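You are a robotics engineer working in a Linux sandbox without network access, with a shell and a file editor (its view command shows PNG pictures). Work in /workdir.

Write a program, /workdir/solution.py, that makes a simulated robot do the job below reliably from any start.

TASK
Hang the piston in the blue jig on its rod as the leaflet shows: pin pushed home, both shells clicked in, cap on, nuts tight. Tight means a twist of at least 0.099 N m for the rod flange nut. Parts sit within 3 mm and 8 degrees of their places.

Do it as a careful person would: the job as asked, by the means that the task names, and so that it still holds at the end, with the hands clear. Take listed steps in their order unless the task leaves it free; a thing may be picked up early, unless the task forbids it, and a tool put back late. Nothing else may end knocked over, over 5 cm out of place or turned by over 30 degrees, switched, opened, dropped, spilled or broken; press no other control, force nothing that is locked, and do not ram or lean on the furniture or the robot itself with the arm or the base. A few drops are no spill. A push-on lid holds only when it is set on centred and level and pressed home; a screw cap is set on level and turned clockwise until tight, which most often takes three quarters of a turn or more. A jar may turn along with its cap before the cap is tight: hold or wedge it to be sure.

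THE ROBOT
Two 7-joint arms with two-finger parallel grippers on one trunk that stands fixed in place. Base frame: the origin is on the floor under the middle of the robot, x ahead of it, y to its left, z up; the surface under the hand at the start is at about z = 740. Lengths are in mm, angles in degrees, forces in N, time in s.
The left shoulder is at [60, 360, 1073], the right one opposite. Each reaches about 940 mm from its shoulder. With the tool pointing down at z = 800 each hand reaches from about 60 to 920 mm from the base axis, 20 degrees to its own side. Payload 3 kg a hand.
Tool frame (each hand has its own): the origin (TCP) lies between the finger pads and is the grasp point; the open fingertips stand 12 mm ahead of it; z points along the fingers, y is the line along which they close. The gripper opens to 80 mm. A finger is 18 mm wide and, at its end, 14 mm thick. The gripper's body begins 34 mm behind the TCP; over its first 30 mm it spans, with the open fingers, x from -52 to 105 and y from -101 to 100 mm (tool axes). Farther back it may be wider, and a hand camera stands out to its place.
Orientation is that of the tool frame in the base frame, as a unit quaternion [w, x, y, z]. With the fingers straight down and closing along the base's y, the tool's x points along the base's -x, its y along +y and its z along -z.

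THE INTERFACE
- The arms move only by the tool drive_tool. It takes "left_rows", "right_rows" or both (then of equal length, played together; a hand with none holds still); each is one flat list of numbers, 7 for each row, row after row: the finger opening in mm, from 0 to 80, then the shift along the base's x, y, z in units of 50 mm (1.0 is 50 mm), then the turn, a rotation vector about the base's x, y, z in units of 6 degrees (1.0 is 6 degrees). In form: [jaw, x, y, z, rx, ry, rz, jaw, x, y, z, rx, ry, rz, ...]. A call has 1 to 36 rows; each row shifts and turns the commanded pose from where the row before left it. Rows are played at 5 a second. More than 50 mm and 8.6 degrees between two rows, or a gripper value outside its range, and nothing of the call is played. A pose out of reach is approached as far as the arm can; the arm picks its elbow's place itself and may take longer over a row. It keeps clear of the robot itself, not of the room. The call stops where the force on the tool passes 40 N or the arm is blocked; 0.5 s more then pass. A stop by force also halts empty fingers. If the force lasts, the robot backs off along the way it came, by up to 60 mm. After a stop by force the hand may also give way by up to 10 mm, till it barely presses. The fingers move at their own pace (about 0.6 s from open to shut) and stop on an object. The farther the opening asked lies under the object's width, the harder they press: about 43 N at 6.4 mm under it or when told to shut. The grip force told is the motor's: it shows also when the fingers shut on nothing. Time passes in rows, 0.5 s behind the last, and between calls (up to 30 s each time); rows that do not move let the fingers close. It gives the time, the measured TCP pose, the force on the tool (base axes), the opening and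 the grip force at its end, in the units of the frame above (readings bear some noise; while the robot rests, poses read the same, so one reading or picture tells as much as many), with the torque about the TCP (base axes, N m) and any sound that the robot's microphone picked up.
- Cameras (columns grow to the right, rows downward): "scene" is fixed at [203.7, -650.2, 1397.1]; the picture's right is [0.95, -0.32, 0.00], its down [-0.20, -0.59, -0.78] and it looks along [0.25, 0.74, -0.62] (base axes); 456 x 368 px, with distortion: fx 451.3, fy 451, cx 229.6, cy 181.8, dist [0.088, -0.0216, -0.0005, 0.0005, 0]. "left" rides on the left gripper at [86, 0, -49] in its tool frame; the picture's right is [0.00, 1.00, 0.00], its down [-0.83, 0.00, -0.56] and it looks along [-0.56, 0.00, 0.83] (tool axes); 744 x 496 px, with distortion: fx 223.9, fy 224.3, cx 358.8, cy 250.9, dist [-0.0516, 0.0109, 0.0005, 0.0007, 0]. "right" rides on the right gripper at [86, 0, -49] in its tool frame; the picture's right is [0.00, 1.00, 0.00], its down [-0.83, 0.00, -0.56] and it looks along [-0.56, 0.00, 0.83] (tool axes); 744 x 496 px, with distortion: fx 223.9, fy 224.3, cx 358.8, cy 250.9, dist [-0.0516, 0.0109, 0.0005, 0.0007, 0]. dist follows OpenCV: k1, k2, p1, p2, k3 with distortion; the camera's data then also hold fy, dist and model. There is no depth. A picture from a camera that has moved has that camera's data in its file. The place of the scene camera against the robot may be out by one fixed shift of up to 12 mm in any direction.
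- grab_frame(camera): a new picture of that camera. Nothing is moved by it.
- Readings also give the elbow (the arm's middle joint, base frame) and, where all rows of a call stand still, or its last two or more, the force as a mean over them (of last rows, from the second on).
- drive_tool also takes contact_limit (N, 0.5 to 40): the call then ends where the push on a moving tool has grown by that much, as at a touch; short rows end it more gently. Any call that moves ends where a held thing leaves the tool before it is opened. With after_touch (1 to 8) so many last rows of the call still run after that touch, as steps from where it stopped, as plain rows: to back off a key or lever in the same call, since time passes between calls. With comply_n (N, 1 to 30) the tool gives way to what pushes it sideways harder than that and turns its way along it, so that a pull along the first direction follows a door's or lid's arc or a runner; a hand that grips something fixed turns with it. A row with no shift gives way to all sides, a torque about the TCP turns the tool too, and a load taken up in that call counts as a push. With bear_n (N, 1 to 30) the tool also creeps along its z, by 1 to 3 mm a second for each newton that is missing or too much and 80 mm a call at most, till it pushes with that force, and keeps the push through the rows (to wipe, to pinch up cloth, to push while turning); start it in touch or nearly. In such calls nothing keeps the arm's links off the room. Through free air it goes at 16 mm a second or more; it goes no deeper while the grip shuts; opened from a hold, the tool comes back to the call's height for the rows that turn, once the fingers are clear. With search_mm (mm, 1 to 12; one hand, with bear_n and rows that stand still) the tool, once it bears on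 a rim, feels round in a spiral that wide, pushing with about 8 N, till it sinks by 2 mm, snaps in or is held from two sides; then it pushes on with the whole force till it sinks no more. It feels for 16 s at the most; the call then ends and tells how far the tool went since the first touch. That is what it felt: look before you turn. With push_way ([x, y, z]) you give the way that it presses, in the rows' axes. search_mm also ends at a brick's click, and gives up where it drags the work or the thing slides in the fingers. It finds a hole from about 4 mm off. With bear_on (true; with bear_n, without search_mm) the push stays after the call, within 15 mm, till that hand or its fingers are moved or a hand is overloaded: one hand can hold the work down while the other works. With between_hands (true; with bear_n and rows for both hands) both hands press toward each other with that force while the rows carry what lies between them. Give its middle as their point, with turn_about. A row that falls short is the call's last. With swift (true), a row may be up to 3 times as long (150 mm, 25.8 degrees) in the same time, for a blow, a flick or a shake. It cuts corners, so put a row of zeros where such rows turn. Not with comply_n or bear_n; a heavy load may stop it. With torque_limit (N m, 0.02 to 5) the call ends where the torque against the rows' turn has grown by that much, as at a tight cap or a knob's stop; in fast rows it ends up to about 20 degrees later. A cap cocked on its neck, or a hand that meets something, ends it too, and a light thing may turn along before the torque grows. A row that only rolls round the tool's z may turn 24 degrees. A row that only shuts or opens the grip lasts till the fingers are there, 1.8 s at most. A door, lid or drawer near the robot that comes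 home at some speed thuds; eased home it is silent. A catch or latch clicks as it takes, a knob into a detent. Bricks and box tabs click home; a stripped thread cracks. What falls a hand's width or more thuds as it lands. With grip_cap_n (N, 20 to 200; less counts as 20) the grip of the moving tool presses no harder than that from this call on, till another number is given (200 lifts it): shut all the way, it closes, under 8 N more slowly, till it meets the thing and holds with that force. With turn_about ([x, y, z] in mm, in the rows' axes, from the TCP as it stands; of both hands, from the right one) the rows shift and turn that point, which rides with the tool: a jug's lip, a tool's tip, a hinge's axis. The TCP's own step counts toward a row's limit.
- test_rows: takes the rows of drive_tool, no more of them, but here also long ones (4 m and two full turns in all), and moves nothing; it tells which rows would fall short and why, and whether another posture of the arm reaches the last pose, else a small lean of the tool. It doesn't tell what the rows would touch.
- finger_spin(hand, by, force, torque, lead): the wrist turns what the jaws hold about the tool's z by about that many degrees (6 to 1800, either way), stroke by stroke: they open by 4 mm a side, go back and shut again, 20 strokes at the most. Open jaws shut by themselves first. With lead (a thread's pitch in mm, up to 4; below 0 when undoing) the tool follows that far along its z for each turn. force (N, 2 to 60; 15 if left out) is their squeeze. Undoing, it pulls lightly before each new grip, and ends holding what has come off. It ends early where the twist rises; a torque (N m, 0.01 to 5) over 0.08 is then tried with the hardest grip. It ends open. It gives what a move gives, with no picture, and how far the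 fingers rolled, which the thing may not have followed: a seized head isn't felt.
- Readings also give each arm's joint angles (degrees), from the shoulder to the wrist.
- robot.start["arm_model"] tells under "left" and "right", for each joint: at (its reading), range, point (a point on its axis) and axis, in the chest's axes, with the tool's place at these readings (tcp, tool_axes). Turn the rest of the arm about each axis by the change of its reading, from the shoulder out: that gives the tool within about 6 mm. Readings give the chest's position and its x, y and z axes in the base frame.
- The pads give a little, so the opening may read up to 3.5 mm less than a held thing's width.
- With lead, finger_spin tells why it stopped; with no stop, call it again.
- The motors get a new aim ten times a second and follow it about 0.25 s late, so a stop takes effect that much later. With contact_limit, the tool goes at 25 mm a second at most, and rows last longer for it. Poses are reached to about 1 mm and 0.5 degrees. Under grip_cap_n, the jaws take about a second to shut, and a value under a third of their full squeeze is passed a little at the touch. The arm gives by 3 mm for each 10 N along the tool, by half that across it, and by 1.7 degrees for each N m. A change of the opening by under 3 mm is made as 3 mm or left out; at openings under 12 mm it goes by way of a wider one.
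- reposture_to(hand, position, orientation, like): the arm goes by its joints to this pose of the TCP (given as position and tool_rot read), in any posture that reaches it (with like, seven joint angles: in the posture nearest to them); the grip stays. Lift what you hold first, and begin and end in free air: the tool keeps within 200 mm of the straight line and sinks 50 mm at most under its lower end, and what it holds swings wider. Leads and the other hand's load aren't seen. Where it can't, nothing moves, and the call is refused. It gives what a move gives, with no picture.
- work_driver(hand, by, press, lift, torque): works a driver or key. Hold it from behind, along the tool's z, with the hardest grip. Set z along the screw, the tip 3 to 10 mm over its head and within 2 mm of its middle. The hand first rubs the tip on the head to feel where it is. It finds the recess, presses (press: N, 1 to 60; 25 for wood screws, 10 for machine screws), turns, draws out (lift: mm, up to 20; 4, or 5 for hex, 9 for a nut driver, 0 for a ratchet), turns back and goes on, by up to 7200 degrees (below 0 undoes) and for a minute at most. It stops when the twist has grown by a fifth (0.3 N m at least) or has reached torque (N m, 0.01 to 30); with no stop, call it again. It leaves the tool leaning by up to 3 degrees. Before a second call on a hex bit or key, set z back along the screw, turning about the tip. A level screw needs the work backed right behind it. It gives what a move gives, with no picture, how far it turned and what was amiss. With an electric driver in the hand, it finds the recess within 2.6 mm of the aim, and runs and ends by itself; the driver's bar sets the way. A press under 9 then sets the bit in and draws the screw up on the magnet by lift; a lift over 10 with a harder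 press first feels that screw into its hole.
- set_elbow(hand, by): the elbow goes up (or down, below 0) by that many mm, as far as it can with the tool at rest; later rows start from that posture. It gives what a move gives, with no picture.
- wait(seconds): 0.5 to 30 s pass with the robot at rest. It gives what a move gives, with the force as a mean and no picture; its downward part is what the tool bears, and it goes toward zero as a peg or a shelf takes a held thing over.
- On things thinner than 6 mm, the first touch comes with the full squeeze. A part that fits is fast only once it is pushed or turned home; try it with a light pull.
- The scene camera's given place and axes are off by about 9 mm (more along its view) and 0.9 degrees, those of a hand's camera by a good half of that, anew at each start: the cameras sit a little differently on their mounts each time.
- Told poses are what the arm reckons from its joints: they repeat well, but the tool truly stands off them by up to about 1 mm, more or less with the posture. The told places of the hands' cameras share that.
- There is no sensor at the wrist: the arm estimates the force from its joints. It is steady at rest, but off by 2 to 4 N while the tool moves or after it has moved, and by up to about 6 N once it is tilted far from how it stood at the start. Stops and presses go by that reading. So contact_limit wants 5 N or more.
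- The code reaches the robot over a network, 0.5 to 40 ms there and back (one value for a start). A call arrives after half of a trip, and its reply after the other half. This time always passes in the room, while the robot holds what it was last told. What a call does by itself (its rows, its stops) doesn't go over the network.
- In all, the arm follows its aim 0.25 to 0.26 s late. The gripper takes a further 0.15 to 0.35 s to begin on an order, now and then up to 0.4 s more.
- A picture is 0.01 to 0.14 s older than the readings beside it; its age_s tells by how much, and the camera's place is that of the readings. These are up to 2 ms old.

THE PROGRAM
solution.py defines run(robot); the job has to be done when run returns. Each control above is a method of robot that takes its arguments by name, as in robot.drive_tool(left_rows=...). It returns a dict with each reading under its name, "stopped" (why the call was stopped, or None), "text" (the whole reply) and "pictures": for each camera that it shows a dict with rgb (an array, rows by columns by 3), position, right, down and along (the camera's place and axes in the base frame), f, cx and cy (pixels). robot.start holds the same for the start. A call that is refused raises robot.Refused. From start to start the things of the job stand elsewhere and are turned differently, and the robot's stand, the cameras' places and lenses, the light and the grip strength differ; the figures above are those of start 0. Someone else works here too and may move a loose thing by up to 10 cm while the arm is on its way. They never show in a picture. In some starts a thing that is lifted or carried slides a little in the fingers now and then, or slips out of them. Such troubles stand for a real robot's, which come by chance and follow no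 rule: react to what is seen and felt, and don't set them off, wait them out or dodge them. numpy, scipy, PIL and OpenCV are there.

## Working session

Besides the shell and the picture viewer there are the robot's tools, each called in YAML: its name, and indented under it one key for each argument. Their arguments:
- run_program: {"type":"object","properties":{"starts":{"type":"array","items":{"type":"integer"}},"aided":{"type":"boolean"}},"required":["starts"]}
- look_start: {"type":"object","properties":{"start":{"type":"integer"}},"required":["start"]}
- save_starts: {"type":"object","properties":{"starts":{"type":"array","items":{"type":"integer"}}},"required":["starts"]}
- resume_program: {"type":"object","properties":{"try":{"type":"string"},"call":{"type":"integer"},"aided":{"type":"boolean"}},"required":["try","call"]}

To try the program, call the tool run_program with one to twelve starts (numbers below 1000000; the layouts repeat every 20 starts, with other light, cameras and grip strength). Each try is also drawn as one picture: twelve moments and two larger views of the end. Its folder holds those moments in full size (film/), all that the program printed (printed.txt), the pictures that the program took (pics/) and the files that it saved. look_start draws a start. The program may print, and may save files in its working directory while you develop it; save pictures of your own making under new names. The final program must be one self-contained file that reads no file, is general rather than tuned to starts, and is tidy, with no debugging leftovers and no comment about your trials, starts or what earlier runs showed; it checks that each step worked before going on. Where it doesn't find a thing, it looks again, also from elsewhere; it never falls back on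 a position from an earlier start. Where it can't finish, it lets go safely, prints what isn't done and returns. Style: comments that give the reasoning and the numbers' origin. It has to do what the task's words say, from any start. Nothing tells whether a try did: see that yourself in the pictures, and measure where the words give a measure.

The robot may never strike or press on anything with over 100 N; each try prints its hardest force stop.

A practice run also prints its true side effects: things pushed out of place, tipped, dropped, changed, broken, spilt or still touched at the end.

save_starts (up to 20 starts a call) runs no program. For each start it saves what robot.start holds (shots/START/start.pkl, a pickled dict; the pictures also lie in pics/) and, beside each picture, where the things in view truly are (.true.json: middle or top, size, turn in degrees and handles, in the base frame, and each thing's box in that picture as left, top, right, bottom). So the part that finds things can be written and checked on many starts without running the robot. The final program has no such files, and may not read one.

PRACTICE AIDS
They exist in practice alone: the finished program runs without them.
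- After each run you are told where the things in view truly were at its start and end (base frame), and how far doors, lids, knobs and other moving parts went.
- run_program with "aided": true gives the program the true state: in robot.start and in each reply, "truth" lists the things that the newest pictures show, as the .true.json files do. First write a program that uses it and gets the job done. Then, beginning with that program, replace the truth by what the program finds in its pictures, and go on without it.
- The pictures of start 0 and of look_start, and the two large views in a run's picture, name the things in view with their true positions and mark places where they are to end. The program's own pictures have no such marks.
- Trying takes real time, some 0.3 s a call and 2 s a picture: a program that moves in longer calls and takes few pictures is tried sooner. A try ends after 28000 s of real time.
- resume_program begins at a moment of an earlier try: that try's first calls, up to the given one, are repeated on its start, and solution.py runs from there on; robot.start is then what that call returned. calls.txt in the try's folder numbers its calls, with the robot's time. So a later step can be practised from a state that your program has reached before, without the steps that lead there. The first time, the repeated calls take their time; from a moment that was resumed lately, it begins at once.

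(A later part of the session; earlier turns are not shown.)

```bash
cd /workdir && cat src/c_kin.py src/e_kinds.py
```

```text
# ---------------------------------------------------------------------------------------------
# Arm kinematics, from the arm model that the robot gives at the start
# ---------------------------------------------------------------------------------------------


class Chain:
    """Forward and inverse kinematics of one arm, for many postures at once."""

    def __init__(self, model, chest):
        self.at = np.array(model["at"], float)
        self.lo, self.hi = np.array(model["range"], float).T
        self.points = apply(chest, model["point"])
        self.axes = unit(np.array(model["axis"], float)) @ chest[:3, :3].T
        self.tool = chest @ pose(model["tcp"], squared(np.array(model["tool_axes"]).T))
        self.cross = np.cross(np.eye(3), self.axes[:, None])

    def forward(self, q):
        """Tool poses, and each joint's point and axis, for postures q (n x 7)."""
        a = np.radians(q - self.at)[:, :, None, None]
        turns = np.eye(3) + np.sin(a) * self.cross + (1 - np.cos(a)) * (self.cross @ self.cross)
        R, p = np.tile(np.eye(3), (len(q), 1, 1)), np.zeros((len(q), 3))
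        points, axes = np.empty((2, len(q), 7, 3))
        for j in range(7):
            points[:, j], axes[:, j] = R @ self.points[j] + p, R @ self.axes[j]
            R = R @ turns[:, j]
            p = points[:, j] - R @ self.points[j]
        T = np.tile(np.eye(4), (len(q), 1, 1))
        T[:, :3, :3], T[:, :3, 3] = R @ self.tool[:3, :3], R @ self.tool[:3, 3] + p
        return T, points, axes

    def strain(self, q):
        """How awkward postures are, and its slope: joints near their ends, a straight wrist."""
        u = (2 * q - self.lo - self.hi) / (self.hi - self.lo)
        straight = np.exp(-(q[:, 5] / 20) ** 2)
        cost = (u ** 8).sum(1) * 2 + 0.4 * (u[:, [0, 2, 4]] ** 2).sum(1) + straight
        slope = 16 * u ** 7
        slope[:, [0, 2, 4]] += 0.8 * u[:, [0, 2, 4]]
        slope *= 2 / (self.hi - self.lo)
        slope[:, 5] -= straight * q[:, 5] / 200
        return cost, slope

    def inverse(self, goals, q, rounds=45, ease=True):
        """Postures for the tool poses, from the seeds q, and which of them get there."""
        q = np.array(q, float)
        for k in range(rounds + 1):
            T, points, axes = self.forward(q)
            spin = Rotation.from_matrix(goals[:, :3, :3] @ T[:, :3, :3].transpose(0, 2, 1))
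            # 300 mm of shift weigh as much as one radian: about the length of a link.
            miss = np.c_[(goals[:, :3, 3] - T[:, :3, 3]) / 300, spin.as_rotvec()]
            if k == rounds:
                return q, norm(miss) < 0.004
            Jt = np.concatenate([np.cross(axes, T[:, None, :3, 3] - points) / 300, axes], 2)
            J = Jt.transpose(0, 2, 1)
            free = np.zeros_like(q)
            if ease and k < rounds - 6:
                free = np.clip(-25 * self.strain(q)[1], -0.15, 0.15)
            rest = miss[..., None] - J @ free[..., None]
            step = (Jt @ np.linalg.solve(J @ Jt + 0.002 * np.eye(6), rest))[..., 0] + free
            step /= np.maximum(1, np.abs(step).max(1, keepdims=True) / 0.4)
            q = np.clip(q + np.degrees(step), self.lo + 5, self.hi - 5)

    def reach(self, goals):
        """The easiest posture for each tool pose, and its strain (inf where none gets there)."""
        # The elbow upright or swung either way, and the last joint in either half of its range.
        seeds = np.array([[j1, 10, j3, 120, j5, 50, j7] for j7 in (-130, 30)
                          for j1, j3, j5 in ((15, 0, 0), (50, -40, 50), (10, 30, -80))], float)
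        q, there = self.inverse(np.repeat(goals, len(seeds), 0), np.tile(seeds, (len(goals), 1)))
        cost = self.strain(q)[0]
        cost[~there | (cost > 1.5)] = np.inf    # beyond that the joints leave no room to work
        best = np.arange(len(goals)) * len(seeds) + cost.reshape(-1, len(seeds)).argmin(1)
        return q[best], cost[best]

    def course(self, q0, q1):
        """Postures from q0 to q1, about 80 degrees apart, that keep the TCP on a straight line."""
        q = np.linspace(q0, q1, 2 + int(np.abs(q1 - q0).max() / 80))
        tools = self.forward(q)[0]
        tools[:, :3, 3] = np.linspace(tools[0, :3, 3], tools[-1, :3, 3], len(q))
        on_line, there = self.inverse(tools, q, 20, ease=False)
        return np.where(there[:, None], on_line, q)

    def balls(self, q):
        """Centres and radii of balls that cover the forearm and the wrist."""
        T, points, axes = self.forward(q)
        elbow, wrist, tcp, back = points[:, 3], points[:, 4], T[:, :3, 3], -T[:, :3, 2]
        centres = [wrist + s * (elbow - wrist) for s in (0, 0.2, 0.4, 0.7, 1)]
        centres += [wrist + d * axes[:, 5] for d in (-70, 70)]
        centres += [tcp + d * back for d in (125, 170, 215)]
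        return np.stack(centres, 1), np.array([62] * 5 + [55] * 2 + [52] * 3)


# ---------------------------------------------------------------------------------------------
# Room for the hand
# ---------------------------------------------------------------------------------------------

# The half of the hand at y >= 0 as boxes in the tool frame: a finger in three pieces (y from its
# pad), the gripper's body, the box on its back and the camera on its stalk.
HAND_LO = np.array([[-9, 0, -6], [-9.5, 6, -15], [-10.5, 9, -34],
                    [-25, 0, -100], [-52, 0, -80], [25, 0, -70]])
HAND_HI = np.array([[9, 14.4, 12.2], [9.5, 21, -6], [10.5, 26, -15],
                    [25, 104, -34], [-25, 18, -42], [107, 25, -35]])
IS_FINGER = np.array([1, 1, 1, 0, 0, 0])
SPARE = 4.5 * (1 - IS_FINGER)       # the body is measured less well than the fingers
FAR = 40.0                          # clearances are not told apart beyond this


def hand_boxes(count, shut, opened):
    """The hand's boxes with the fingers anywhere between two openings, for `count` poses."""
    lo, hi = (np.tile(corner, (count, 1, 1)) for corner in (HAND_LO, HAND_HI))
    lo[..., 1] += np.outer(np.broadcast_to(shut, count) / 2, IS_FINGER)
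    hi[..., 1] += np.outer(np.broadcast_to(opened, count) / 2, IS_FINGER)
    return lo, hi


def hand_height(tools, opened):
    """The z of the hand's lowest point at each tool pose."""
    lo, hi = hand_boxes(len(tools), 0, opened)
    up = tools[:, None, 2, :3].copy()
    up[..., 1] = -np.abs(up[..., 1])
    return (tools[:, None, 2, 3] + np.minimum(up * lo, up * hi).sum(2) - SPARE).min(1)


class Room:
    """What is in the way at one moment: a cloud of points, and all that is under a floor."""

    def __init__(self, floor, bodies):
        self.floor = floor
        self.points = np.vstack([apply(b.T, b.solid.skin) for b in bodies] + [[0, 0, -1000]])
        self.tree = cKDTree(self.points)

    def for_hand(self, tools, shut, opened, swept=0.0):
        """The hand's distance from the points at each pose, and over `swept` mm back along z."""
        lo, hi = hand_boxes(len(tools), shut, opened)
        lo[..., 2] -= swept
        clear = np.full(len(tools), FAR)
        for i, tool in enumerate(tools):
            centre = apply(tool, (10, 0, -50 - swept / 2))
            near = self.tree.query_ball_point(centre, 125 + FAR + swept / 2)
            if near:
                P = (self.points[near] - tool[:3, 3]) @ tool[:3, :3]
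                P[:, 1] = np.abs(P[:, 1])
                out = np.maximum(np.maximum(lo[i, :, None] - P, P - hi[i, :, None]), 0)
                clear[i] = min(FAR, (np.sqrt((out * out).sum(2).min(1)) - SPARE).min())
        return clear

    def for_balls(self, centres, radii=0.0):
        """Clearance of each set of balls (or points) from the points and the floor."""
        distance = self.tree.query(centres, distance_upper_bound=FAR + np.max(radii))[0]
        return np.minimum((np.minimum(distance, centres[..., 2] - self.floor) - radii).min(-1), FAR)


# ---------------------------------------------------------------------------------------------
# How the parts can lie and be held
# ---------------------------------------------------------------------------------------------

TIGHTEST = 0.8          # least clearance of the hand: the arm is only good to about that
STAND_OFF = 45.0        # the hand comes in and goes out along its z over this distance
LET_GO = 8.0            # the jaws open by this much to let go
MOVE = 10.0             # the cost of picking a part up once; a strained posture costs 2 to 4
TIP_EDGE = shift(8.75, 0, -12.2)    # the TCP, from the tips' edge away from the camera
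DOWN = ry(180)          # the tool pointing down, its camera toward the robot

# How far a fit may move a part that lies flat, one that may roll, and one that leans on something.
FLAT, ROLLING = (4, 4, 0.3, 0.05, 0.05, 10), (4, 4, 0.3, 15, 0.05, 10)
LEANING, SEATED = (5, 5, 5, 15, 15, 15), (2, 2, 3, 3, 3, 5)

# A grip: the tool's pose in the part's frame. Only a final one can bring the part to its place.
Grip = namedtuple("Grip", "T width cost final")
# A way of lying, with the poses from which the part falls into it: (turn off it, height, cost).
Rest = namedtuple("Rest", "T prior drops", defaults=(FLAT, ()))


def grips(point, axis, leans, depth, width, cost=0.0, final=False, aside=0.0):
    """Grips that close along one axis of the part, with the camera on either side.

    The point lies `depth` ahead of the TCP. At a lean of 180 the tool comes from the part's +z
    (from its -y when it closes along z).
    """
    across = {"x": rz(90), "y": np.eye(4), "z": rx(90)}[axis]
    return [Grip(shift(*point) @ across @ ry(lean) @ shift(aside, 0, -depth) @ rz(side),
                 width, cost, final) for lean in leans for side in (0, 180)]


class Kind:
    """A sort of part.

    Its twins are the turns that leave it as it was. The jaws come at it `slack` wider than it
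    is. It is searched for in grids of `cell` mm.
    """

    def __init__(self, solid, twins, all_grips, rests, slack, cell=1.5):
        self.solid, self.twins, self.slack, self.cell = solid, np.array(twins), slack, cell
        # Leave out the grips in which the part itself would reach the gripper's body.
        itself = Room(-np.inf, [Body(solid, np.eye(4))])
        usable = [g for g in all_grips if itself.for_hand(g.T[None], 200, 200)[0] > 0]
        self.grips = np.array([twin @ g.T for g in usable for twin in twins])
        self.width, self.cost, self.final = (np.repeat(x, len(twins))
                                             for x in list(zip(*usable))[1:])
        self.rests = [rest._replace(
            T=solid.grounded(rest.T),
            drops=[(shift(0, 0, height) @ solid.grounded(off @ rest.T), height, cost)
                   for off, height, cost in [(np.eye(4), 0, 0), *rest.drops]]) for rest in rests]
        # Which grips take the part out of each way of lying, and at what cost they leave it there.
        self.takes = np.array([self.off_bench(rest.T, slack) for rest in self.rests])
        self.leaves = np.array([
            np.min([self.any_twin(np.where(self.off_bench(T, LET_GO), cost, np.inf))
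                    for T, _, cost in rest.drops], 0) for rest in self.rests])

    def off_bench(self, T, slack):
        return hand_height(T @ self.grips, self.width + slack) >= TIGHTEST

    def any_twin(self, costs):
        """Once the part is held, a grip is as good as the best of its twins."""
        return np.repeat(costs.reshape(-1, len(self.twins)).min(1), len(self.twins))

    def route(self, finals, home=None):
        """What is still to pay from each way of lying, and from each grip by putting it down.

        The route ends with one of the grips that have a cost in `finals`, or lying as `home`.
        """
        to_go = np.where(np.arange(len(self.rests)) == home, 0, np.inf)
        for _ in range(len(self.rests) + 1):
            after = (self.leaves + to_go[:, None]).min(0)
            by_grip = MOVE + self.cost + np.minimum(after, finals)
            to_go = np.minimum(to_go, np.where(self.takes, by_grip, np.inf).min(1))
        return to_go, after

    @cached_property
    def tilts(self):
        """Poses for the ways it may lean on something low, about 16 degrees apart."""
        ups = []
        for up in np.vstack([hemisphere(80), -hemisphere(80)]):
            if not ups or (self.twins[:, :3, :3] @ up @ np.transpose(ups)).max() < 0.98:
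                ups.append(up)
        turns = [turn(unit(np.cross(up, (0, 0, 1))) * angle(up, (0, 0, 1))) for up in ups]
        poses = [self.solid.grounded(pose(R=R)) for R in turns]
        return [T for T in poses if apply(T, self.solid.middle)[2] < 45]


HALF_TURN = [np.eye(4), rz(180)]

# The rod is held across its shank. With the camera on the small end's side, a lean of 122 keeps
# the camera over the bench when the rod stands; on the other side, 108 keeps it off the studs.
ROD_KIND = Kind(ROD, HALF_TURN, [
    *grips((0, 0, 57), "y", [122], 6, 22.8, 0.5, final=True),
    *grips((0, 0, 62), "y", [108], 5, 23.3, final=True),
    *grips((0, 0, 62), "y", [65, 90], 5, 23.3),
], [Rest(ry(90))], slack=18, cell=2.5)

# The pin is held by its last 9 mm, so that most of it can enter the piston.
PIN_KIND = Kind(PIN, [flip @ rx(a) for flip in HALF_TURN for a in range(0, 360, 15)], [
    *grips((-30, 0, 8), "y", [153], 0, 18, final=True),
    *grips((-29, 0, 8), "y", [160], 0, 18, 0.5, final=True),
    *grips((-20, 0, 0), "y", [90, 135], 8, 18),
    *grips((0, 0, 0), "y", [180], 6, 18),
], [Rest(np.eye(4)), Rest(ry(90))], slack=24)

# A shell can only be fitted while held by the edges of one end, and these are only free when it
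# lies on its back. From its edge it is tipped over, held across its ends; the camera's stalk
# keeps that turn 16 degrees short, and it falls the rest. It settles rolled by 11 degrees.
SHELL_OVERLAP = 5.5
SHELL_KIND = Kind(SHELL, HALF_TURN, [
    *grips((0, 21.4, -0.8), "x", [180], 12.2 - SHELL_OVERLAP, 18, final=True),
    *grips((0, 21.4, -0.8), "x", [169, 191], 12.2 - SHELL_OVERLAP, 18, 0.5, final=True),
    *grips((-13, 0, -1), "y", [138], 0, 45),
    *grips((-10, 0, -3), "y", [90], 0, 45),
    *grips((0, 0, -3), "y", [180], 7, 45),
    *grips((0, 0, -21.4), "x", [0, 45], 6, 18, 0.5),
    *[g._replace(T=rx(a) @ g.T) for a in (-50, 0, 50)
      for g in grips((-3, 0, -21.4), "z", [90], 7, 2, 1.0)],
], [Rest(ry(90)),
    Rest(rx(11), ROLLING, [(ry(16) @ rx(-11), 0, 0.5), (rx(94), 0, 3)]),
    Rest(rx(180))], slack=13)

# The cap is held at one lug, the pads a little toward the side they come from. It is turned over
# in two quarter turns, standing on its end in between.
CAP_KIND = Kind(CAP, HALF_TURN, [
    *[g for lean in range(0, 360, 12)
      for g in grips((0, 30, 14 - 3 * np.cos(np.radians(lean))), "x", [lean], 4, 22,
                     final=abs(lean - 180) <= 48)],
    *grips((0, 31, 14), "z", range(0, 360, 15), 8, CAP_HEIGHT, 0.5),
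], [Rest(rx(180)), Rest(rx(90)), Rest(np.eye(4)), Rest(ry(90))], slack=14, cell=2.0)
BORE_UP = 0

# A nut that lies on its side or on its head is tipped by 62 degrees, past its balance at about
# 50. It is so small that it has to be held in a corner of the pads for that.
NUT_KIND = Kind(NUT, [rz(a) for a in range(0, 360, 60)], [
    *grips((0, 0, 6), "y", [180], 9.2, 13, final=True),
    *[g._replace(T=rz(30) @ g.T) for g in grips((0, 0, 6), "y", [180], 9.2, 14, 2, final=True)],
    *grips((0, 0, 6), "y", [0], 9.2, 15),
    *grips((0, 0, 6), "x", [90], 9.2, 15),
    *[g for aside in (-5.5, 5.5) for g in grips((0, 0, 6), "x", [40, 130], 8.9, 15, aside=aside)],
], [*[Rest(T, FLAT, [(rx(a), 3, 1) for a in (-28, 28)]) for T in (np.eye(4), rx(90))],
    Rest(rx(180))], slack=16)
```

```bash
cd /workdir && cat src/d_vision.py src/f_scene.py
```

```text
# ---------------------------------------------------------------------------------------------
# Pictures, and fitting the solids' edges to them
# ---------------------------------------------------------------------------------------------


class Body:
    """A pose to be fitted, with the solid that shows it.

    The prior says how far it is expected from where it starts: three shifts and three turns in
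    the axes `frame`, about the point `pivot` of the solid. With no prior it stays as it is.
    A held body's pose is in the tool's frame.
    """

    def __init__(self, solid, T, prior=None, frame=np.eye(3), pivot=(0, 0, 0), held=False):
        self.solid, self.T, self.home, self.held = solid, T.copy(), T.copy(), held
        self.prior = None if prior is None else np.array(prior, float)
        self.frame, self.pivot = frame[:3, :3], np.array(pivot, float)
        self.score = 0.0

    def placed(self, view):
        return view.tool @ self.T if self.held else self.T

    def again(self, nudge=np.zeros(6)):
        """A copy to be fitted anew from where this one has got to, or from a step beside."""
        copy = Body(self.solid, self.T, self.prior, self.frame, self.pivot, self.held)
        copy.step(np.asarray(nudge, float))
        return copy

    def offset(self):
        moved = apply(self.T, self.pivot) - apply(self.home, self.pivot)
        return np.r_[moved @ self.frame, turn_of(self.T @ inv(self.home)) @ self.frame]

    def step(self, d):
        centre = apply(self.T, self.pivot)
        change = pose(centre + self.frame @ d[:3], turn(self.frame @ d[3:])) @ pose(-centre)
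        self.T = change @ self.T


def doubled(v):
    """Flat vectors at twice their angle, and with their length squared."""
    x, y = v[..., 0], v[..., 1]
    return np.stack([x * x - y * y, 2 * x * y], -1)


def told_camera(picture):
    axes = np.array([picture[k] for k in ("right", "down", "along")], float).T
    return pose(picture["position"], squared(axes))


class View:
    """One picture of a hand camera. The mount (a Body) holds that camera's error."""

    def __init__(self, picture, tool, opening, mount):
        self.told, self.tool, self.opening, self.mount = told_camera(picture), tool, opening, mount
        self.focal = np.array([picture["f"], picture.get("fy", picture["f"])])
        self.middle = np.array([picture["cx"], picture["cy"]])
        self.dist = np.array(picture.get("dist", np.zeros(5)), float)
        rgb = picture["rgb"].astype(np.float32)
        # A common brightness, so that one scale of edge strength serves every exposure.
        self.rgb = cv2.GaussianBlur(rgb * (125 / max(np.percentile(rgb, 75), 30)), (0, 0), 0.6)
        self.size = np.array(rgb.shape[1::-1])
        self.hand = Body(hand_solid(opening), np.eye(4), held=True)
        # Each pixel's edge as a vector at twice its angle: the two sides of a thin wall add up,
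        # and speckles cancel. Its length goes from 0 for grain (slope 1) to 1 (slope over 10).
        slopes = [cv2.Sobel(self.rgb, cv2.CV_32F, *d, scale=1 / 8) for d in ((1, 0), (0, 1))]
        edges = doubled(np.stack(slopes, -1)).sum(2)
        self.edges = edges / (norm(edges) + 25)[..., None]

    @property
    def camera(self):
        return self.told @ self.mount.T

    def pixels(self, X):
        """Where points in the camera's frame appear."""
        z = np.maximum(X[..., 2], 1e-3)
        x, y = np.clip(X[..., 0] / z, -3, 3), np.clip(X[..., 1] / z, -3, 3)
        k1, k2, p1, p2, k3 = self.dist
        r = x * x + y * y
        g = 1 + r * (k1 + r * (k2 + r * k3))
        bent = np.stack([x * g + 2 * p1 * x * y + p2 * (r + 2 * x * x),
                         y * g + p1 * (r + 2 * y * y) + 2 * p2 * x * y], -1)
        return bent * self.focal + self.middle

    def project(self, P):
        return self.pixels(apply(inv(self.camera), P))

    def inside(self, uv, margin=5):
        return ((uv > margin) & (uv < self.size - 1 - margin)).all(-1)

    def sample(self, uv, image=None):
        u, v = (np.atleast_2d(uv[..., k]).astype(np.float32) for k in (0, 1))
        return cv2.remap(self.rgb if image is None else image, u, v, cv2.INTER_LINEAR)

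    def shows(self, P, screens):
        """Which of the points (base frame) are in the picture and behind none of the screens."""
        keep = self.inside(self.project(P))
        for screen in screens:
            i, back = np.flatnonzero(keep), inv(screen.placed(self))
            keep[i] = ~screen.solid.hides(apply(back, P[i]), apply(back, self.camera[:3, 3]))
        return keep

    def uncovered(self, screens):
        """A mask that is 0 where the picture shows the hand or one of the screens, else 1."""
        mask = np.ones(self.rgb.shape[:2], np.uint8)
        share = np.arange(4)[:, None] / 4      # the lens bends long edges, so they are cut up
        for screen in (*screens, self.hand):
            to_camera = inv(self.camera) @ screen.placed(self)
            for faces in (f for p in screen.solid.prisms if not p.floor for f in p.faces()):
                X = apply(to_camera, faces)
                X = X[X[..., 2].min(1) > 5, :, None]
                for face in self.pixels(X + share * (np.roll(X, -1, 1) - X)):
                    cv2.fillPoly(mask, [face.reshape(-1, 2).round().astype(np.int32)], 0)
        return cv2.erode(mask, np.ones((5, 5), np.uint8), borderValue=0).astype(np.float32)

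    def edge_near(self, uv, normal, reach):
        """Offset along the normal and strength of the likeliest edge within reach pixels."""
        at = np.arange(-reach - 1, reach + 1.01, 0.5)
        line = uv[:, None] + at[:, None] * normal[:, None]
        aside = (normal[:, ::-1] * (1, -1))[:, None]
        profile = sum(self.sample(line + k * aside) for k in (-1, 0, 1)) / 3
        slope = norm(profile[:, 2:] - profile[:, :-2])
        left, mid, right = slope[:, :-2], slope[:, 1:-1], slope[:, 2:]
        merit = ((mid > left) & (mid >= right)) * np.sqrt(mid) * np.exp(-(at[2:-2] / reach) ** 2)
        best = np.arange(len(uv)), merit.argmax(1)
        a, b, c = left[best], mid[best], right[best]
        offset = at[2:-2][best[1]] + 0.25 * (a - c) / np.minimum(a - 2 * b + c, -1e-6)
        return np.clip(offset, -reach, reach), b * (merit[best] > 0)


def edge_points(body, view, others, spacing=1.8):
    """Points of the body's edges that the view should show: own place, pixel and normal there."""
    T, solid = body.placed(view), body.solid
    eye = apply(inv(T), view.camera[:3, 3])
    P, along = solid.outline(eye, spacing * norm(eye - solid.middle) / view.focal[0])
    screens = [b for b in others if b is not body] + [view.hand] * bool(solid.prisms)
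    keep = view.shows(apply(T, P), screens)
    P, along = P[keep], along[keep]
    uv = view.project(apply(T, P))
    return P, uv, unit(view.project(apply(T, P + 0.1 * along)) - uv)[:, ::-1] * (1, -1)


def match_edges(body, view, others, reach):
    """Edge points of the body, the picture's edges nearest to them, normals and weights."""
    P, uv, normal = edge_points(body, view, others)
    if len(P) < 3:
        return None
    offset, strength = view.edge_near(uv, normal, reach)
    found = uv + normal * offset[:, None]
    parallel = np.clip((unit(view.sample(found, view.edges)[0]) * doubled(normal)).sum(1), 0, 1)
    # Grain gives slopes of about 2 a pixel; from 14 on an edge counts in full.
    return P, found, normal, np.clip((strength - 2.5) / 11.5, 0, 1) * np.sqrt(parallel)


def agreement(body, views, screens, masks=None):
    """How well the pictures show the body's edges: 0.4 to 0.7 if it is there, else under 0.4.

    Edges that cross the body's own count against it. Where a mask is 0 nothing counts for it.
    """
    total, count = 0.0, 20      # a handful of points may lie on edges by chance
    for k, view in enumerate(views):
        _, uv, normal = edge_points(body, view, screens)
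        if len(uv):
            along = (view.sample(uv, view.edges)[0] * doubled(normal)).sum(1)
            total += along @ view.sample(uv, masks[k])[0] if masks else along.sum()
            count += len(uv)
    return float(total / count)


def fit(bodies, views, reaches=(5, 3, 2, 1.5), screens=(), mounts=()):
    """Move the bodies (and camera mounts) till their edges lie on the pictures' edges.

    Leaves each body's agreement with the pictures in its score. Returns the first body.
    """
    free = [b for b in (*bodies, *mounts) if b.prior is not None]
    slot = {id(b): slice(6 * k, 6 * k + 6) for k, b in enumerate(free)}
    for reach in reaches:
        matches = [(b, v, m) for b in bodies for v in views
                   for m in [match_edges(b, v, (*bodies, *screens), reach)] if m]
        for _ in range(3):
            H, g = np.zeros((6 * len(free),) * 2), np.zeros(6 * len(free))
            for b, v, (P, uv, normal, weight) in matches:
                T, camera = b.placed(v), v.camera
                W = apply(T, P)
                X = apply(inv(camera), W)
                now = v.pixels(X)
                miss = ((now - uv) * normal).sum(1)
                slope = np.stack([((v.pixels(X + d) - now) * normal).sum(1)
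                                  for d in np.eye(3) * 0.05], 1) / 0.05
                J = np.zeros((len(P), len(g)))
                if id(b) in slot:
                    world = slope @ camera[:3, :3].T
                    axes = v.tool[:3, :3] @ b.frame if b.held else b.frame
                    lever = np.radians(np.cross(W - apply(T, b.pivot), world))
                    J[:, slot[id(b)]] = np.c_[world @ axes, lever @ axes]
                if id(v.mount) in slot:
                    axes = v.mount.T[:3, :3].T
                    lever = np.radians(np.cross(X, slope))
                    J[:, slot[id(v.mount)]] = -np.c_[slope @ axes, lever @ axes]
                # Neighbouring points err together, so each counts as if good to a pixel only.
                w = weight / (1 + (miss / (0.3 * reach)) ** 2)
                H += (J.T * w) @ J
                g += J.T @ (w * miss)
            for b in free:
                s = slot[id(b)]
                H[s, s] += np.diag(b.prior ** -2)
                g[s] += b.offset() / b.prior ** 2
            change = np.linalg.solve(H, -g)
            for b in free:
                b.step(change[slot[id(b)]])
    for b in bodies:
        b.score = agreement(b, views, (*bodies, *screens))
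    return bodies[0]


def refit(body, views, screens, nudges=()):
    """Fit the body anew. Starts that are nudged off it, either way, win only if clearly better."""
    same = fit([body.again()], views, (4, 2.5, 1.5), screens)
    others = [fit([body.again(sign * np.array(nudge))], views, (6, 4, 2.5, 1.5), screens)
              for nudge in nudges for sign in (1, -1)]
    return max([same, *others], key=lambda b: b.score + 0.03 * (b is same))


def hemisphere(count):
    """Evenly spread directions with z >= 0 (a golden spiral)."""
    z, a = (np.arange(count) + 0.5) / count, np.arange(count) * 2.39996
    return np.c_[np.sqrt(1 - z * z) * np.cos(a), np.sqrt(1 - z * z) * np.sin(a), z]


class Search:
    """Looks for one solid in a patch of the room (centre, half sizes in x and y).

    The pictures' edges are carried into grids at several heights over the bench, or over the
    floors that lie on it. An edge that truly lies at a grid's height falls on the same cells
    from all sides, so the solid is found by sliding its edge points over these grids.
    """

    # Edge directions are rounded to these: level ones every 15 degrees, and sloping ones.
    DIRECTIONS = np.vstack([np.c_[arc(1, 0, 165, 12), np.zeros(12)], hemisphere(36)[8:]])

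    def __init__(self, solid, views, masks, centre, half, cell, floors=()):
        self.solid, self.views, self.cell, self.layers, self.tensors = solid, views, cell, {}, {}
        self.shape = (2 * np.array(half) / cell).astype(int) + 1
        self.grid = np.stack([*np.indices(self.shape) * cell, np.zeros(self.shape)], -1)
        self.grid += np.asarray(centre, float) - (*half, 0)
        cells = self.grid.reshape(-1, 3)
        for body, prism in ((b, p) for b in floors for p in b.solid.prisms if p.floor):
            cells[prism.contains(apply(inv(body.T), cells)[:, :2]), 2] = centre[2] + prism.hi
        self.margin = int(norm(solid.a - solid.middle).max() / cell) + 2
        self.images = []
        for view, clear in zip(views, masks):
            # Edges are widened to half a cell, or they would fall between the cells.
            blur = 0.45 * cell * view.focal[0] / norm(view.camera[:3, 3] - centre)
            edges = cv2.GaussianBlur(view.edges * clear[..., None], (0, 0), blur)
            self.images.append(np.dstack([edges, clear]))

    def tensor(self, level):
        """Q for each cell, such that d Q d says how well an edge along d is seen there."""
        if level not in self.tensors:
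            total, count = 0, 0
            for view, image in zip(self.views, self.images):
                X = apply(inv(view.camera) @ shift(0, 0, level * self.cell), self.grid)
                X = X.astype(np.float32)
                c, s, clear = np.moveaxis(view.sample(view.pixels(X), image), -1, 0)
                x, y = (X[..., k] / np.maximum(X[..., 2], 1) for k in (0, 1))
                # Near pictures count more: they show finer detail.
                weight = (X[..., 2] > 20) / (1 + (X * X).sum(-1) / 350 ** 2)
                c, s = (k * weight / np.sqrt(1 + x * x + y * y) for k in (c, s))
                xz, yz, zz = c * x + s * y, s * x - c * y, c * (y * y - x * x) - 2 * s * x * y
                R = view.camera[:3, :3].astype(np.float32)
                total += np.stack([-c, -s, xz, -s, c, yz, xz, yz, zz], -1) @ np.kron(R, R).T
                count += weight * clear
            # A place that hardly any picture shows gets little evidence.
            self.tensors[level] = total / (count + 0.1 * len(self.views))[..., None]
        return self.tensors[level]

    def layer(self, level, k):
        if (level, k) not in self.layers:
            d = self.DIRECTIONS[k]
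            seen = self.tensor(level) @ np.outer(d, d).ravel().astype(np.float32)
            self.layers[level, k] = np.pad(seen, self.margin)
        return self.layers[level, k]

    def places(self, rest, yaws, count=3, lifts=(0,), points=70):
        """The best (strength, pose) with the solid lying as in `rest`, or `lifts` cells higher."""
        rest = shift(*-apply(rest, self.solid.middle)[:2], 0) @ rest
        # The template holds what is seen from above and from four sides, 30 degrees off.
        eyes = apply(inv(rest), np.vstack([[0, 0, 400], np.c_[circle(200, n=4), [350] * 4]]))
        step = 10 * len(self.solid.outline(eyes[1], 2.0)[0]) / points
        P, along = map(np.vstack, zip(*[self.solid.outline(eye, step, (k + 0.5) / 5)
                                        for k, eye in enumerate(eyes)]))
        best, which = np.full(self.shape, -99, np.float32), np.zeros(self.shape, int)
        poses, (w, h) = [], self.shape
        for yaw in yaws:
            T = rz(yaw) @ rest
            cells = np.round(apply(T, P) / self.cell).astype(int) + (self.margin, self.margin, 0)
            kinds = np.abs(along @ T[:3, :3].T @ self.DIRECTIONS.T).argmax(1)
            for lift in lifts:
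                score = np.zeros(self.shape, np.float32)
                for (i, j, level), k in zip(cells.tolist(), kinds.tolist()):
                    score += self.layer(level + lift, k)[i:i + w, j:j + h]
                np.putmask(which, score > best, len(poses))
                np.maximum(best, score, out=best)
                poses.append(shift(0, 0, lift * self.cell) @ T)
        peaks = np.argwhere(best == ndimage.maximum_filter(best, 7))
        peaks = peaks[np.argsort(-best[tuple(peaks.T)])[:count]]
        return [(float(best[i, j]) / len(P), pose(self.grid[i, j]) @ poses[which[i, j]])
                for i, j in peaks]


def mount_from_pads(view):
    """The camera's shift on its mount (up to 20 mm) under which the finger pads lie on edges."""
    to_camera = inv(view.told) @ view.tool
    P, along = pad_solid(view.opening).outline(inv(to_camera)[:3, 3], 2.0)
    X = apply(to_camera, P)
    wanted = -doubled(unit(view.pixels(apply(to_camera, P + 0.1 * along)) - view.pixels(X)))
    edges = cv2.GaussianBlur(view.edges, (0, 0), 0.8)
    across = np.arange(-16, 17)
    shifts = np.stack(np.meshgrid(across, across, np.arange(-20, 21, 1.5)), -1).reshape(-1, 3)
    merit = (view.sample(view.pixels(X - shifts[:, None]), edges) * wanted).sum((1, 2))
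    return pose(shifts[merit.argmax()])


def warmth(shell, views, screens):
    """How much redder than blue a shell's faces look: copper 0.25 to 0.4, silver under 0.1."""
    wall = np.vstack([arc(r, -160, -20, 9) for r in (SADDLE, LINING)])
    P = apply(shell.T, np.c_[np.zeros(len(wall)), wall])
    seen = [v.sample(v.project(P))[0][v.shows(P, [shell, v.hand, *screens])] for v in views]
    rgb = np.vstack(seen)
    return float(np.median((rgb[:, 0] - rgb[:, 2]) / (rgb.sum(1) + 20))) if len(rgb) else 0.0


# ---------------------------------------------------------------------------------------------
# What is known of the bench
# ---------------------------------------------------------------------------------------------

TOLD_BENCH = 740.0      # the height that the robot's description gives
OVER_ALL = 270.0        # nothing on the bench is taller than the leaflet
DOUBTFUL, SURE = 0.33, 0.45     # scores: true fits seldom lie under the one, false over the other


class Setback(Exception):
    """Something went wrong in a way from which the step can be tried again."""


class Part:
    def __init__(self, name, kind, copper=None):
        self.name, self.kind, self.solid, self.copper = name, kind, kind.solid, copper
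        self.body = None    # where it lies, or how it is held; None while it is lost
        self.last = None    # the point where it was lost
        self.seat = self.route = None   # where it is to go and how, once it is its turn

    @property
    def middle(self):
        return apply(self.body.T, self.solid.middle)

    def lying(self, T, prior):
        level = rz(np.degrees(np.arctan2(T[1, 0], T[0, 0])))
        return Body(self.solid, T, prior, level, self.solid.middle)

    def looks_like(self, body, views, screens):
        """The two shells differ only in colour."""
        return self.copper is None or self.copper == (warmth(body, views, screens) > 0.16)

    def lose(self, tool=np.eye(4)):
        self.last, self.body = apply(tool, self.middle), None


class Scene:
    """The things that stay where they are (the growing assembly too), and the loose parts."""

    def __init__(self, parts):
        self.floor = TOLD_BENCH + OVER_ALL      # till the jig is found
        self.fixed, self.loose = {}, list(parts)
        self.decoys = []    # what passed for a part from afar, but not from near

    def bodies(self, *without):
        known = [*self.fixed.values(), *(part.body for part in self.loose)]
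        return [b for b in known if b and b not in without]

    def room(self, *without):
        return Room(self.floor, [b for b in self.bodies(*without) if not b.held])

    def beside_jig(self, dx, dy, dz=0.0):
        return self.fixed["jig"].T[:3, 3] + (dx, dy, dz)

    def find_jig(self, view):
        """Look for the jig, roughly, in one picture from high up."""
        centre = 600, view.camera[1, 3], TOLD_BENCH
        search = Search(JIG, [view], [view.uncovered([])], centre, (330, 330), 3.0)
        strength, T = search.places(np.eye(4), range(-20, 21, 4), points=150)[0]
        if strength < 0.18:     # other things on the bench reach 0.17 at most
            return False
        self.floor = TOLD_BENCH
        # Till it is seen, the leaflet is taken to stand as near behind the jig as it can.
        self.fixed = {"jig": Body(JIG, T), "piston": Body(PISTON, T @ shift(0, 0, BORE_HEIGHT)),
                      "leaflet": Body(LEAFLET, shift(125, 0, 0) @ pose(T[:3, 3])),
                      "neighbour": Body(NEIGHBOUR, pose(T[:3, 3]))}
        return True

    def calibrate(self, views):
        """Fit the jig, the piston and the cameras' mounts together.

        The finger pads fix each camera's shift, and the jig seen from all sides its turn.
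        """
        mounts = list({id(view.mount): view.mount for view in views}.values())
        pads = Body(pad_solid(views[0].opening), np.eye(4), held=True)
        jig = Body(JIG, self.fixed["jig"].T, (10, 10, 2, 0.01, 0.01, 3))
        fit([jig, pads], views, (6, 4, 3, 2), [self.fixed["piston"]], mounts)
        # The pictures give the height to about 1 mm; a told height that agrees is the better one.
        if abs(jig.T[2, 3] - TOLD_BENCH) < 3:
            jig.T[2, 3] = TOLD_BENCH
        jig = Body(JIG, jig.T, (3, 3, 0.01, 0.01, 0.01, 1))
        piston = Body(PISTON, jig.T @ shift(0, 0, BORE_HEIGHT), (1, 1, 0.3, 0.01, 0.01, 2))
        fit([jig, piston, pads], views, (3, 2, 1.5), mounts=mounts)
        self.floor = jig.T[2, 3]
        self.fixed.update(jig=jig, piston=piston)
        return min(jig.score, piston.score) > DOUBTFUL

    def find_fixtures(self, views):
        """Find the leaflet, the tray and the pin's board, which the hands have to keep off."""
        for name, solid, centre, half, cell, yaws in (
                ("leaflet", LEAFLET, (180, 0), (150, 200), 4.0, range(-30, 31, 2)),
                ("tray", TRAY, (-20, -100), (260, 440), 3.0, range(0, 180, 4)),
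                ("board", BOARD, (-20, -50), (260, 360), 2.5, range(0, 360, 3))):
            screens = self.bodies(self.fixed.get(name))
            masks = [view.uncovered(screens) for view in views]
            search = Search(solid, views, masks, self.beside_jig(*centre), half, cell)
            found = [(strength, fit([Body(solid, T, FLAT)], views, (5, 3, 2), screens))
                     for strength, T in search.places(np.eye(4), yaws, points=90)]
            best = max(found, key=lambda f: f[0] + f[1].score / 2)[1]
            if best.score > DOUBTFUL:
                self.fixed[name] = best

    def take_stock(self, views):
        """Look in pictures of the whole work place for the fixtures, and for each lost part."""
        self.find_fixtures(views)
        for part in self.loose:
            if part.body is None:
                self.locate(part, views, self.beside_jig(-20, -50), (260, 360))

    def expected(self, part):
        """Where the part is likely to be, each pose with a bonus over what a search finds."""
        guesses = []
        if part.body:
            guesses.append((part.body.again(), 0.04 if part.body.prior[2] < LEANING[2] else -0.06))
        if part.seat and part.body is None and part.last is not None:
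            # One that slipped out right over its seat may have fallen into it.
            T = part.seat.at(max(part.seat.stop, 0))
            if norm((part.last - apply(T, part.solid.middle))[:2]) < 15:
                guesses.append((Body(part.solid, T, SEATED, T), 0.04))
        if part.kind is PIN_KIND and "board" in self.fixed:
            # The pin mirrors what is round it, so its edges mislead; its rails are more exact.
            board = self.fixed["board"].T
            guesses += [(Body(PIN, board @ shift(x, 0, 0) @ PIN_ON_BOARD, (4, *[0.01] * 5), board),
                         0.15) for x in range(-15, 16, 5)]
        return guesses

    def locate(self, part, views, centre, half):
        """Find the part within half (x, y) of the centre; tell whether it was found."""
        kind, screens = part.kind, self.bodies(part.body) + self.decoys
        masks = [view.uncovered(screens) for view in views]
        centre = np.r_[centre[:2], self.floor]
        radius = norm(part.solid.a - part.solid.middle).max()

        def search(cell, rests, lifts, count):
            grid = Search(part.solid, views, masks, centre, half, cell, self.fixed.values())
            yaws = np.arange(0, 360, np.degrees(2 * cell / radius))     # two cells at the far end
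            places = [(strength + bonus / 2, part.lying(T, prior), bonus)
                      for rest, prior, bonus in rests
                      for strength, T in grid.places(rest, yaws, 3, lifts)]
            return [place[1:] for place in sorted(places, key=lambda p: -p[0])[:count]]

        def judge(guesses):
            for body, bonus in guesses:
                fit([body], views, (4, 2.5, 1.5), screens)
                # Searched guesses could borrow the edges of other things.
                if bonus < 0.04:
                    body.score = agreement(body, views, screens, masks)
                if body.score > DOUBTFUL and part.looks_like(body, views, screens):
                    yield body.score + bonus, body

        near = [(body, bonus) for body, bonus in self.expected(part)
                if (np.abs(apply(body.T, part.solid.middle) - centre)[:2] < half).all()]
        # The first way of lying is the usual one.
        level = [(rest.T, rest.prior, -0.04 * (k > 0)) for k, rest in enumerate(kind.rests)]
        guesses = near + search(kind.cell, level, [0], 6)
        found = list(judge(guesses))
        if max([merit for merit, _ in found], default=0) < SURE:
            # It may lean on something, or lie on the board or the jig's plate.
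            leaning = [(T, LEANING, -0.08) for T in [rest.T for rest in kind.rests] + kind.tilts]
            found += judge([(part.lying(body.T, LEANING), -0.08) for body, _ in guesses[:3]]
                           + search(kind.cell + 1, leaning, range(5), 10))
        if found:
            body = part.body = max(found, key=lambda f: f[0])[1]
            # The pictures' heights are good to 1 mm; what the part lies on is known better.
            lowest, start = (apply(T, part.solid.skin)[:, 2].min() for T in (body.T, body.home))
            body.T[2, 3] += max(self.floor, start if body.prior[2] < 1 else lowest) - lowest
        return bool(found)
```

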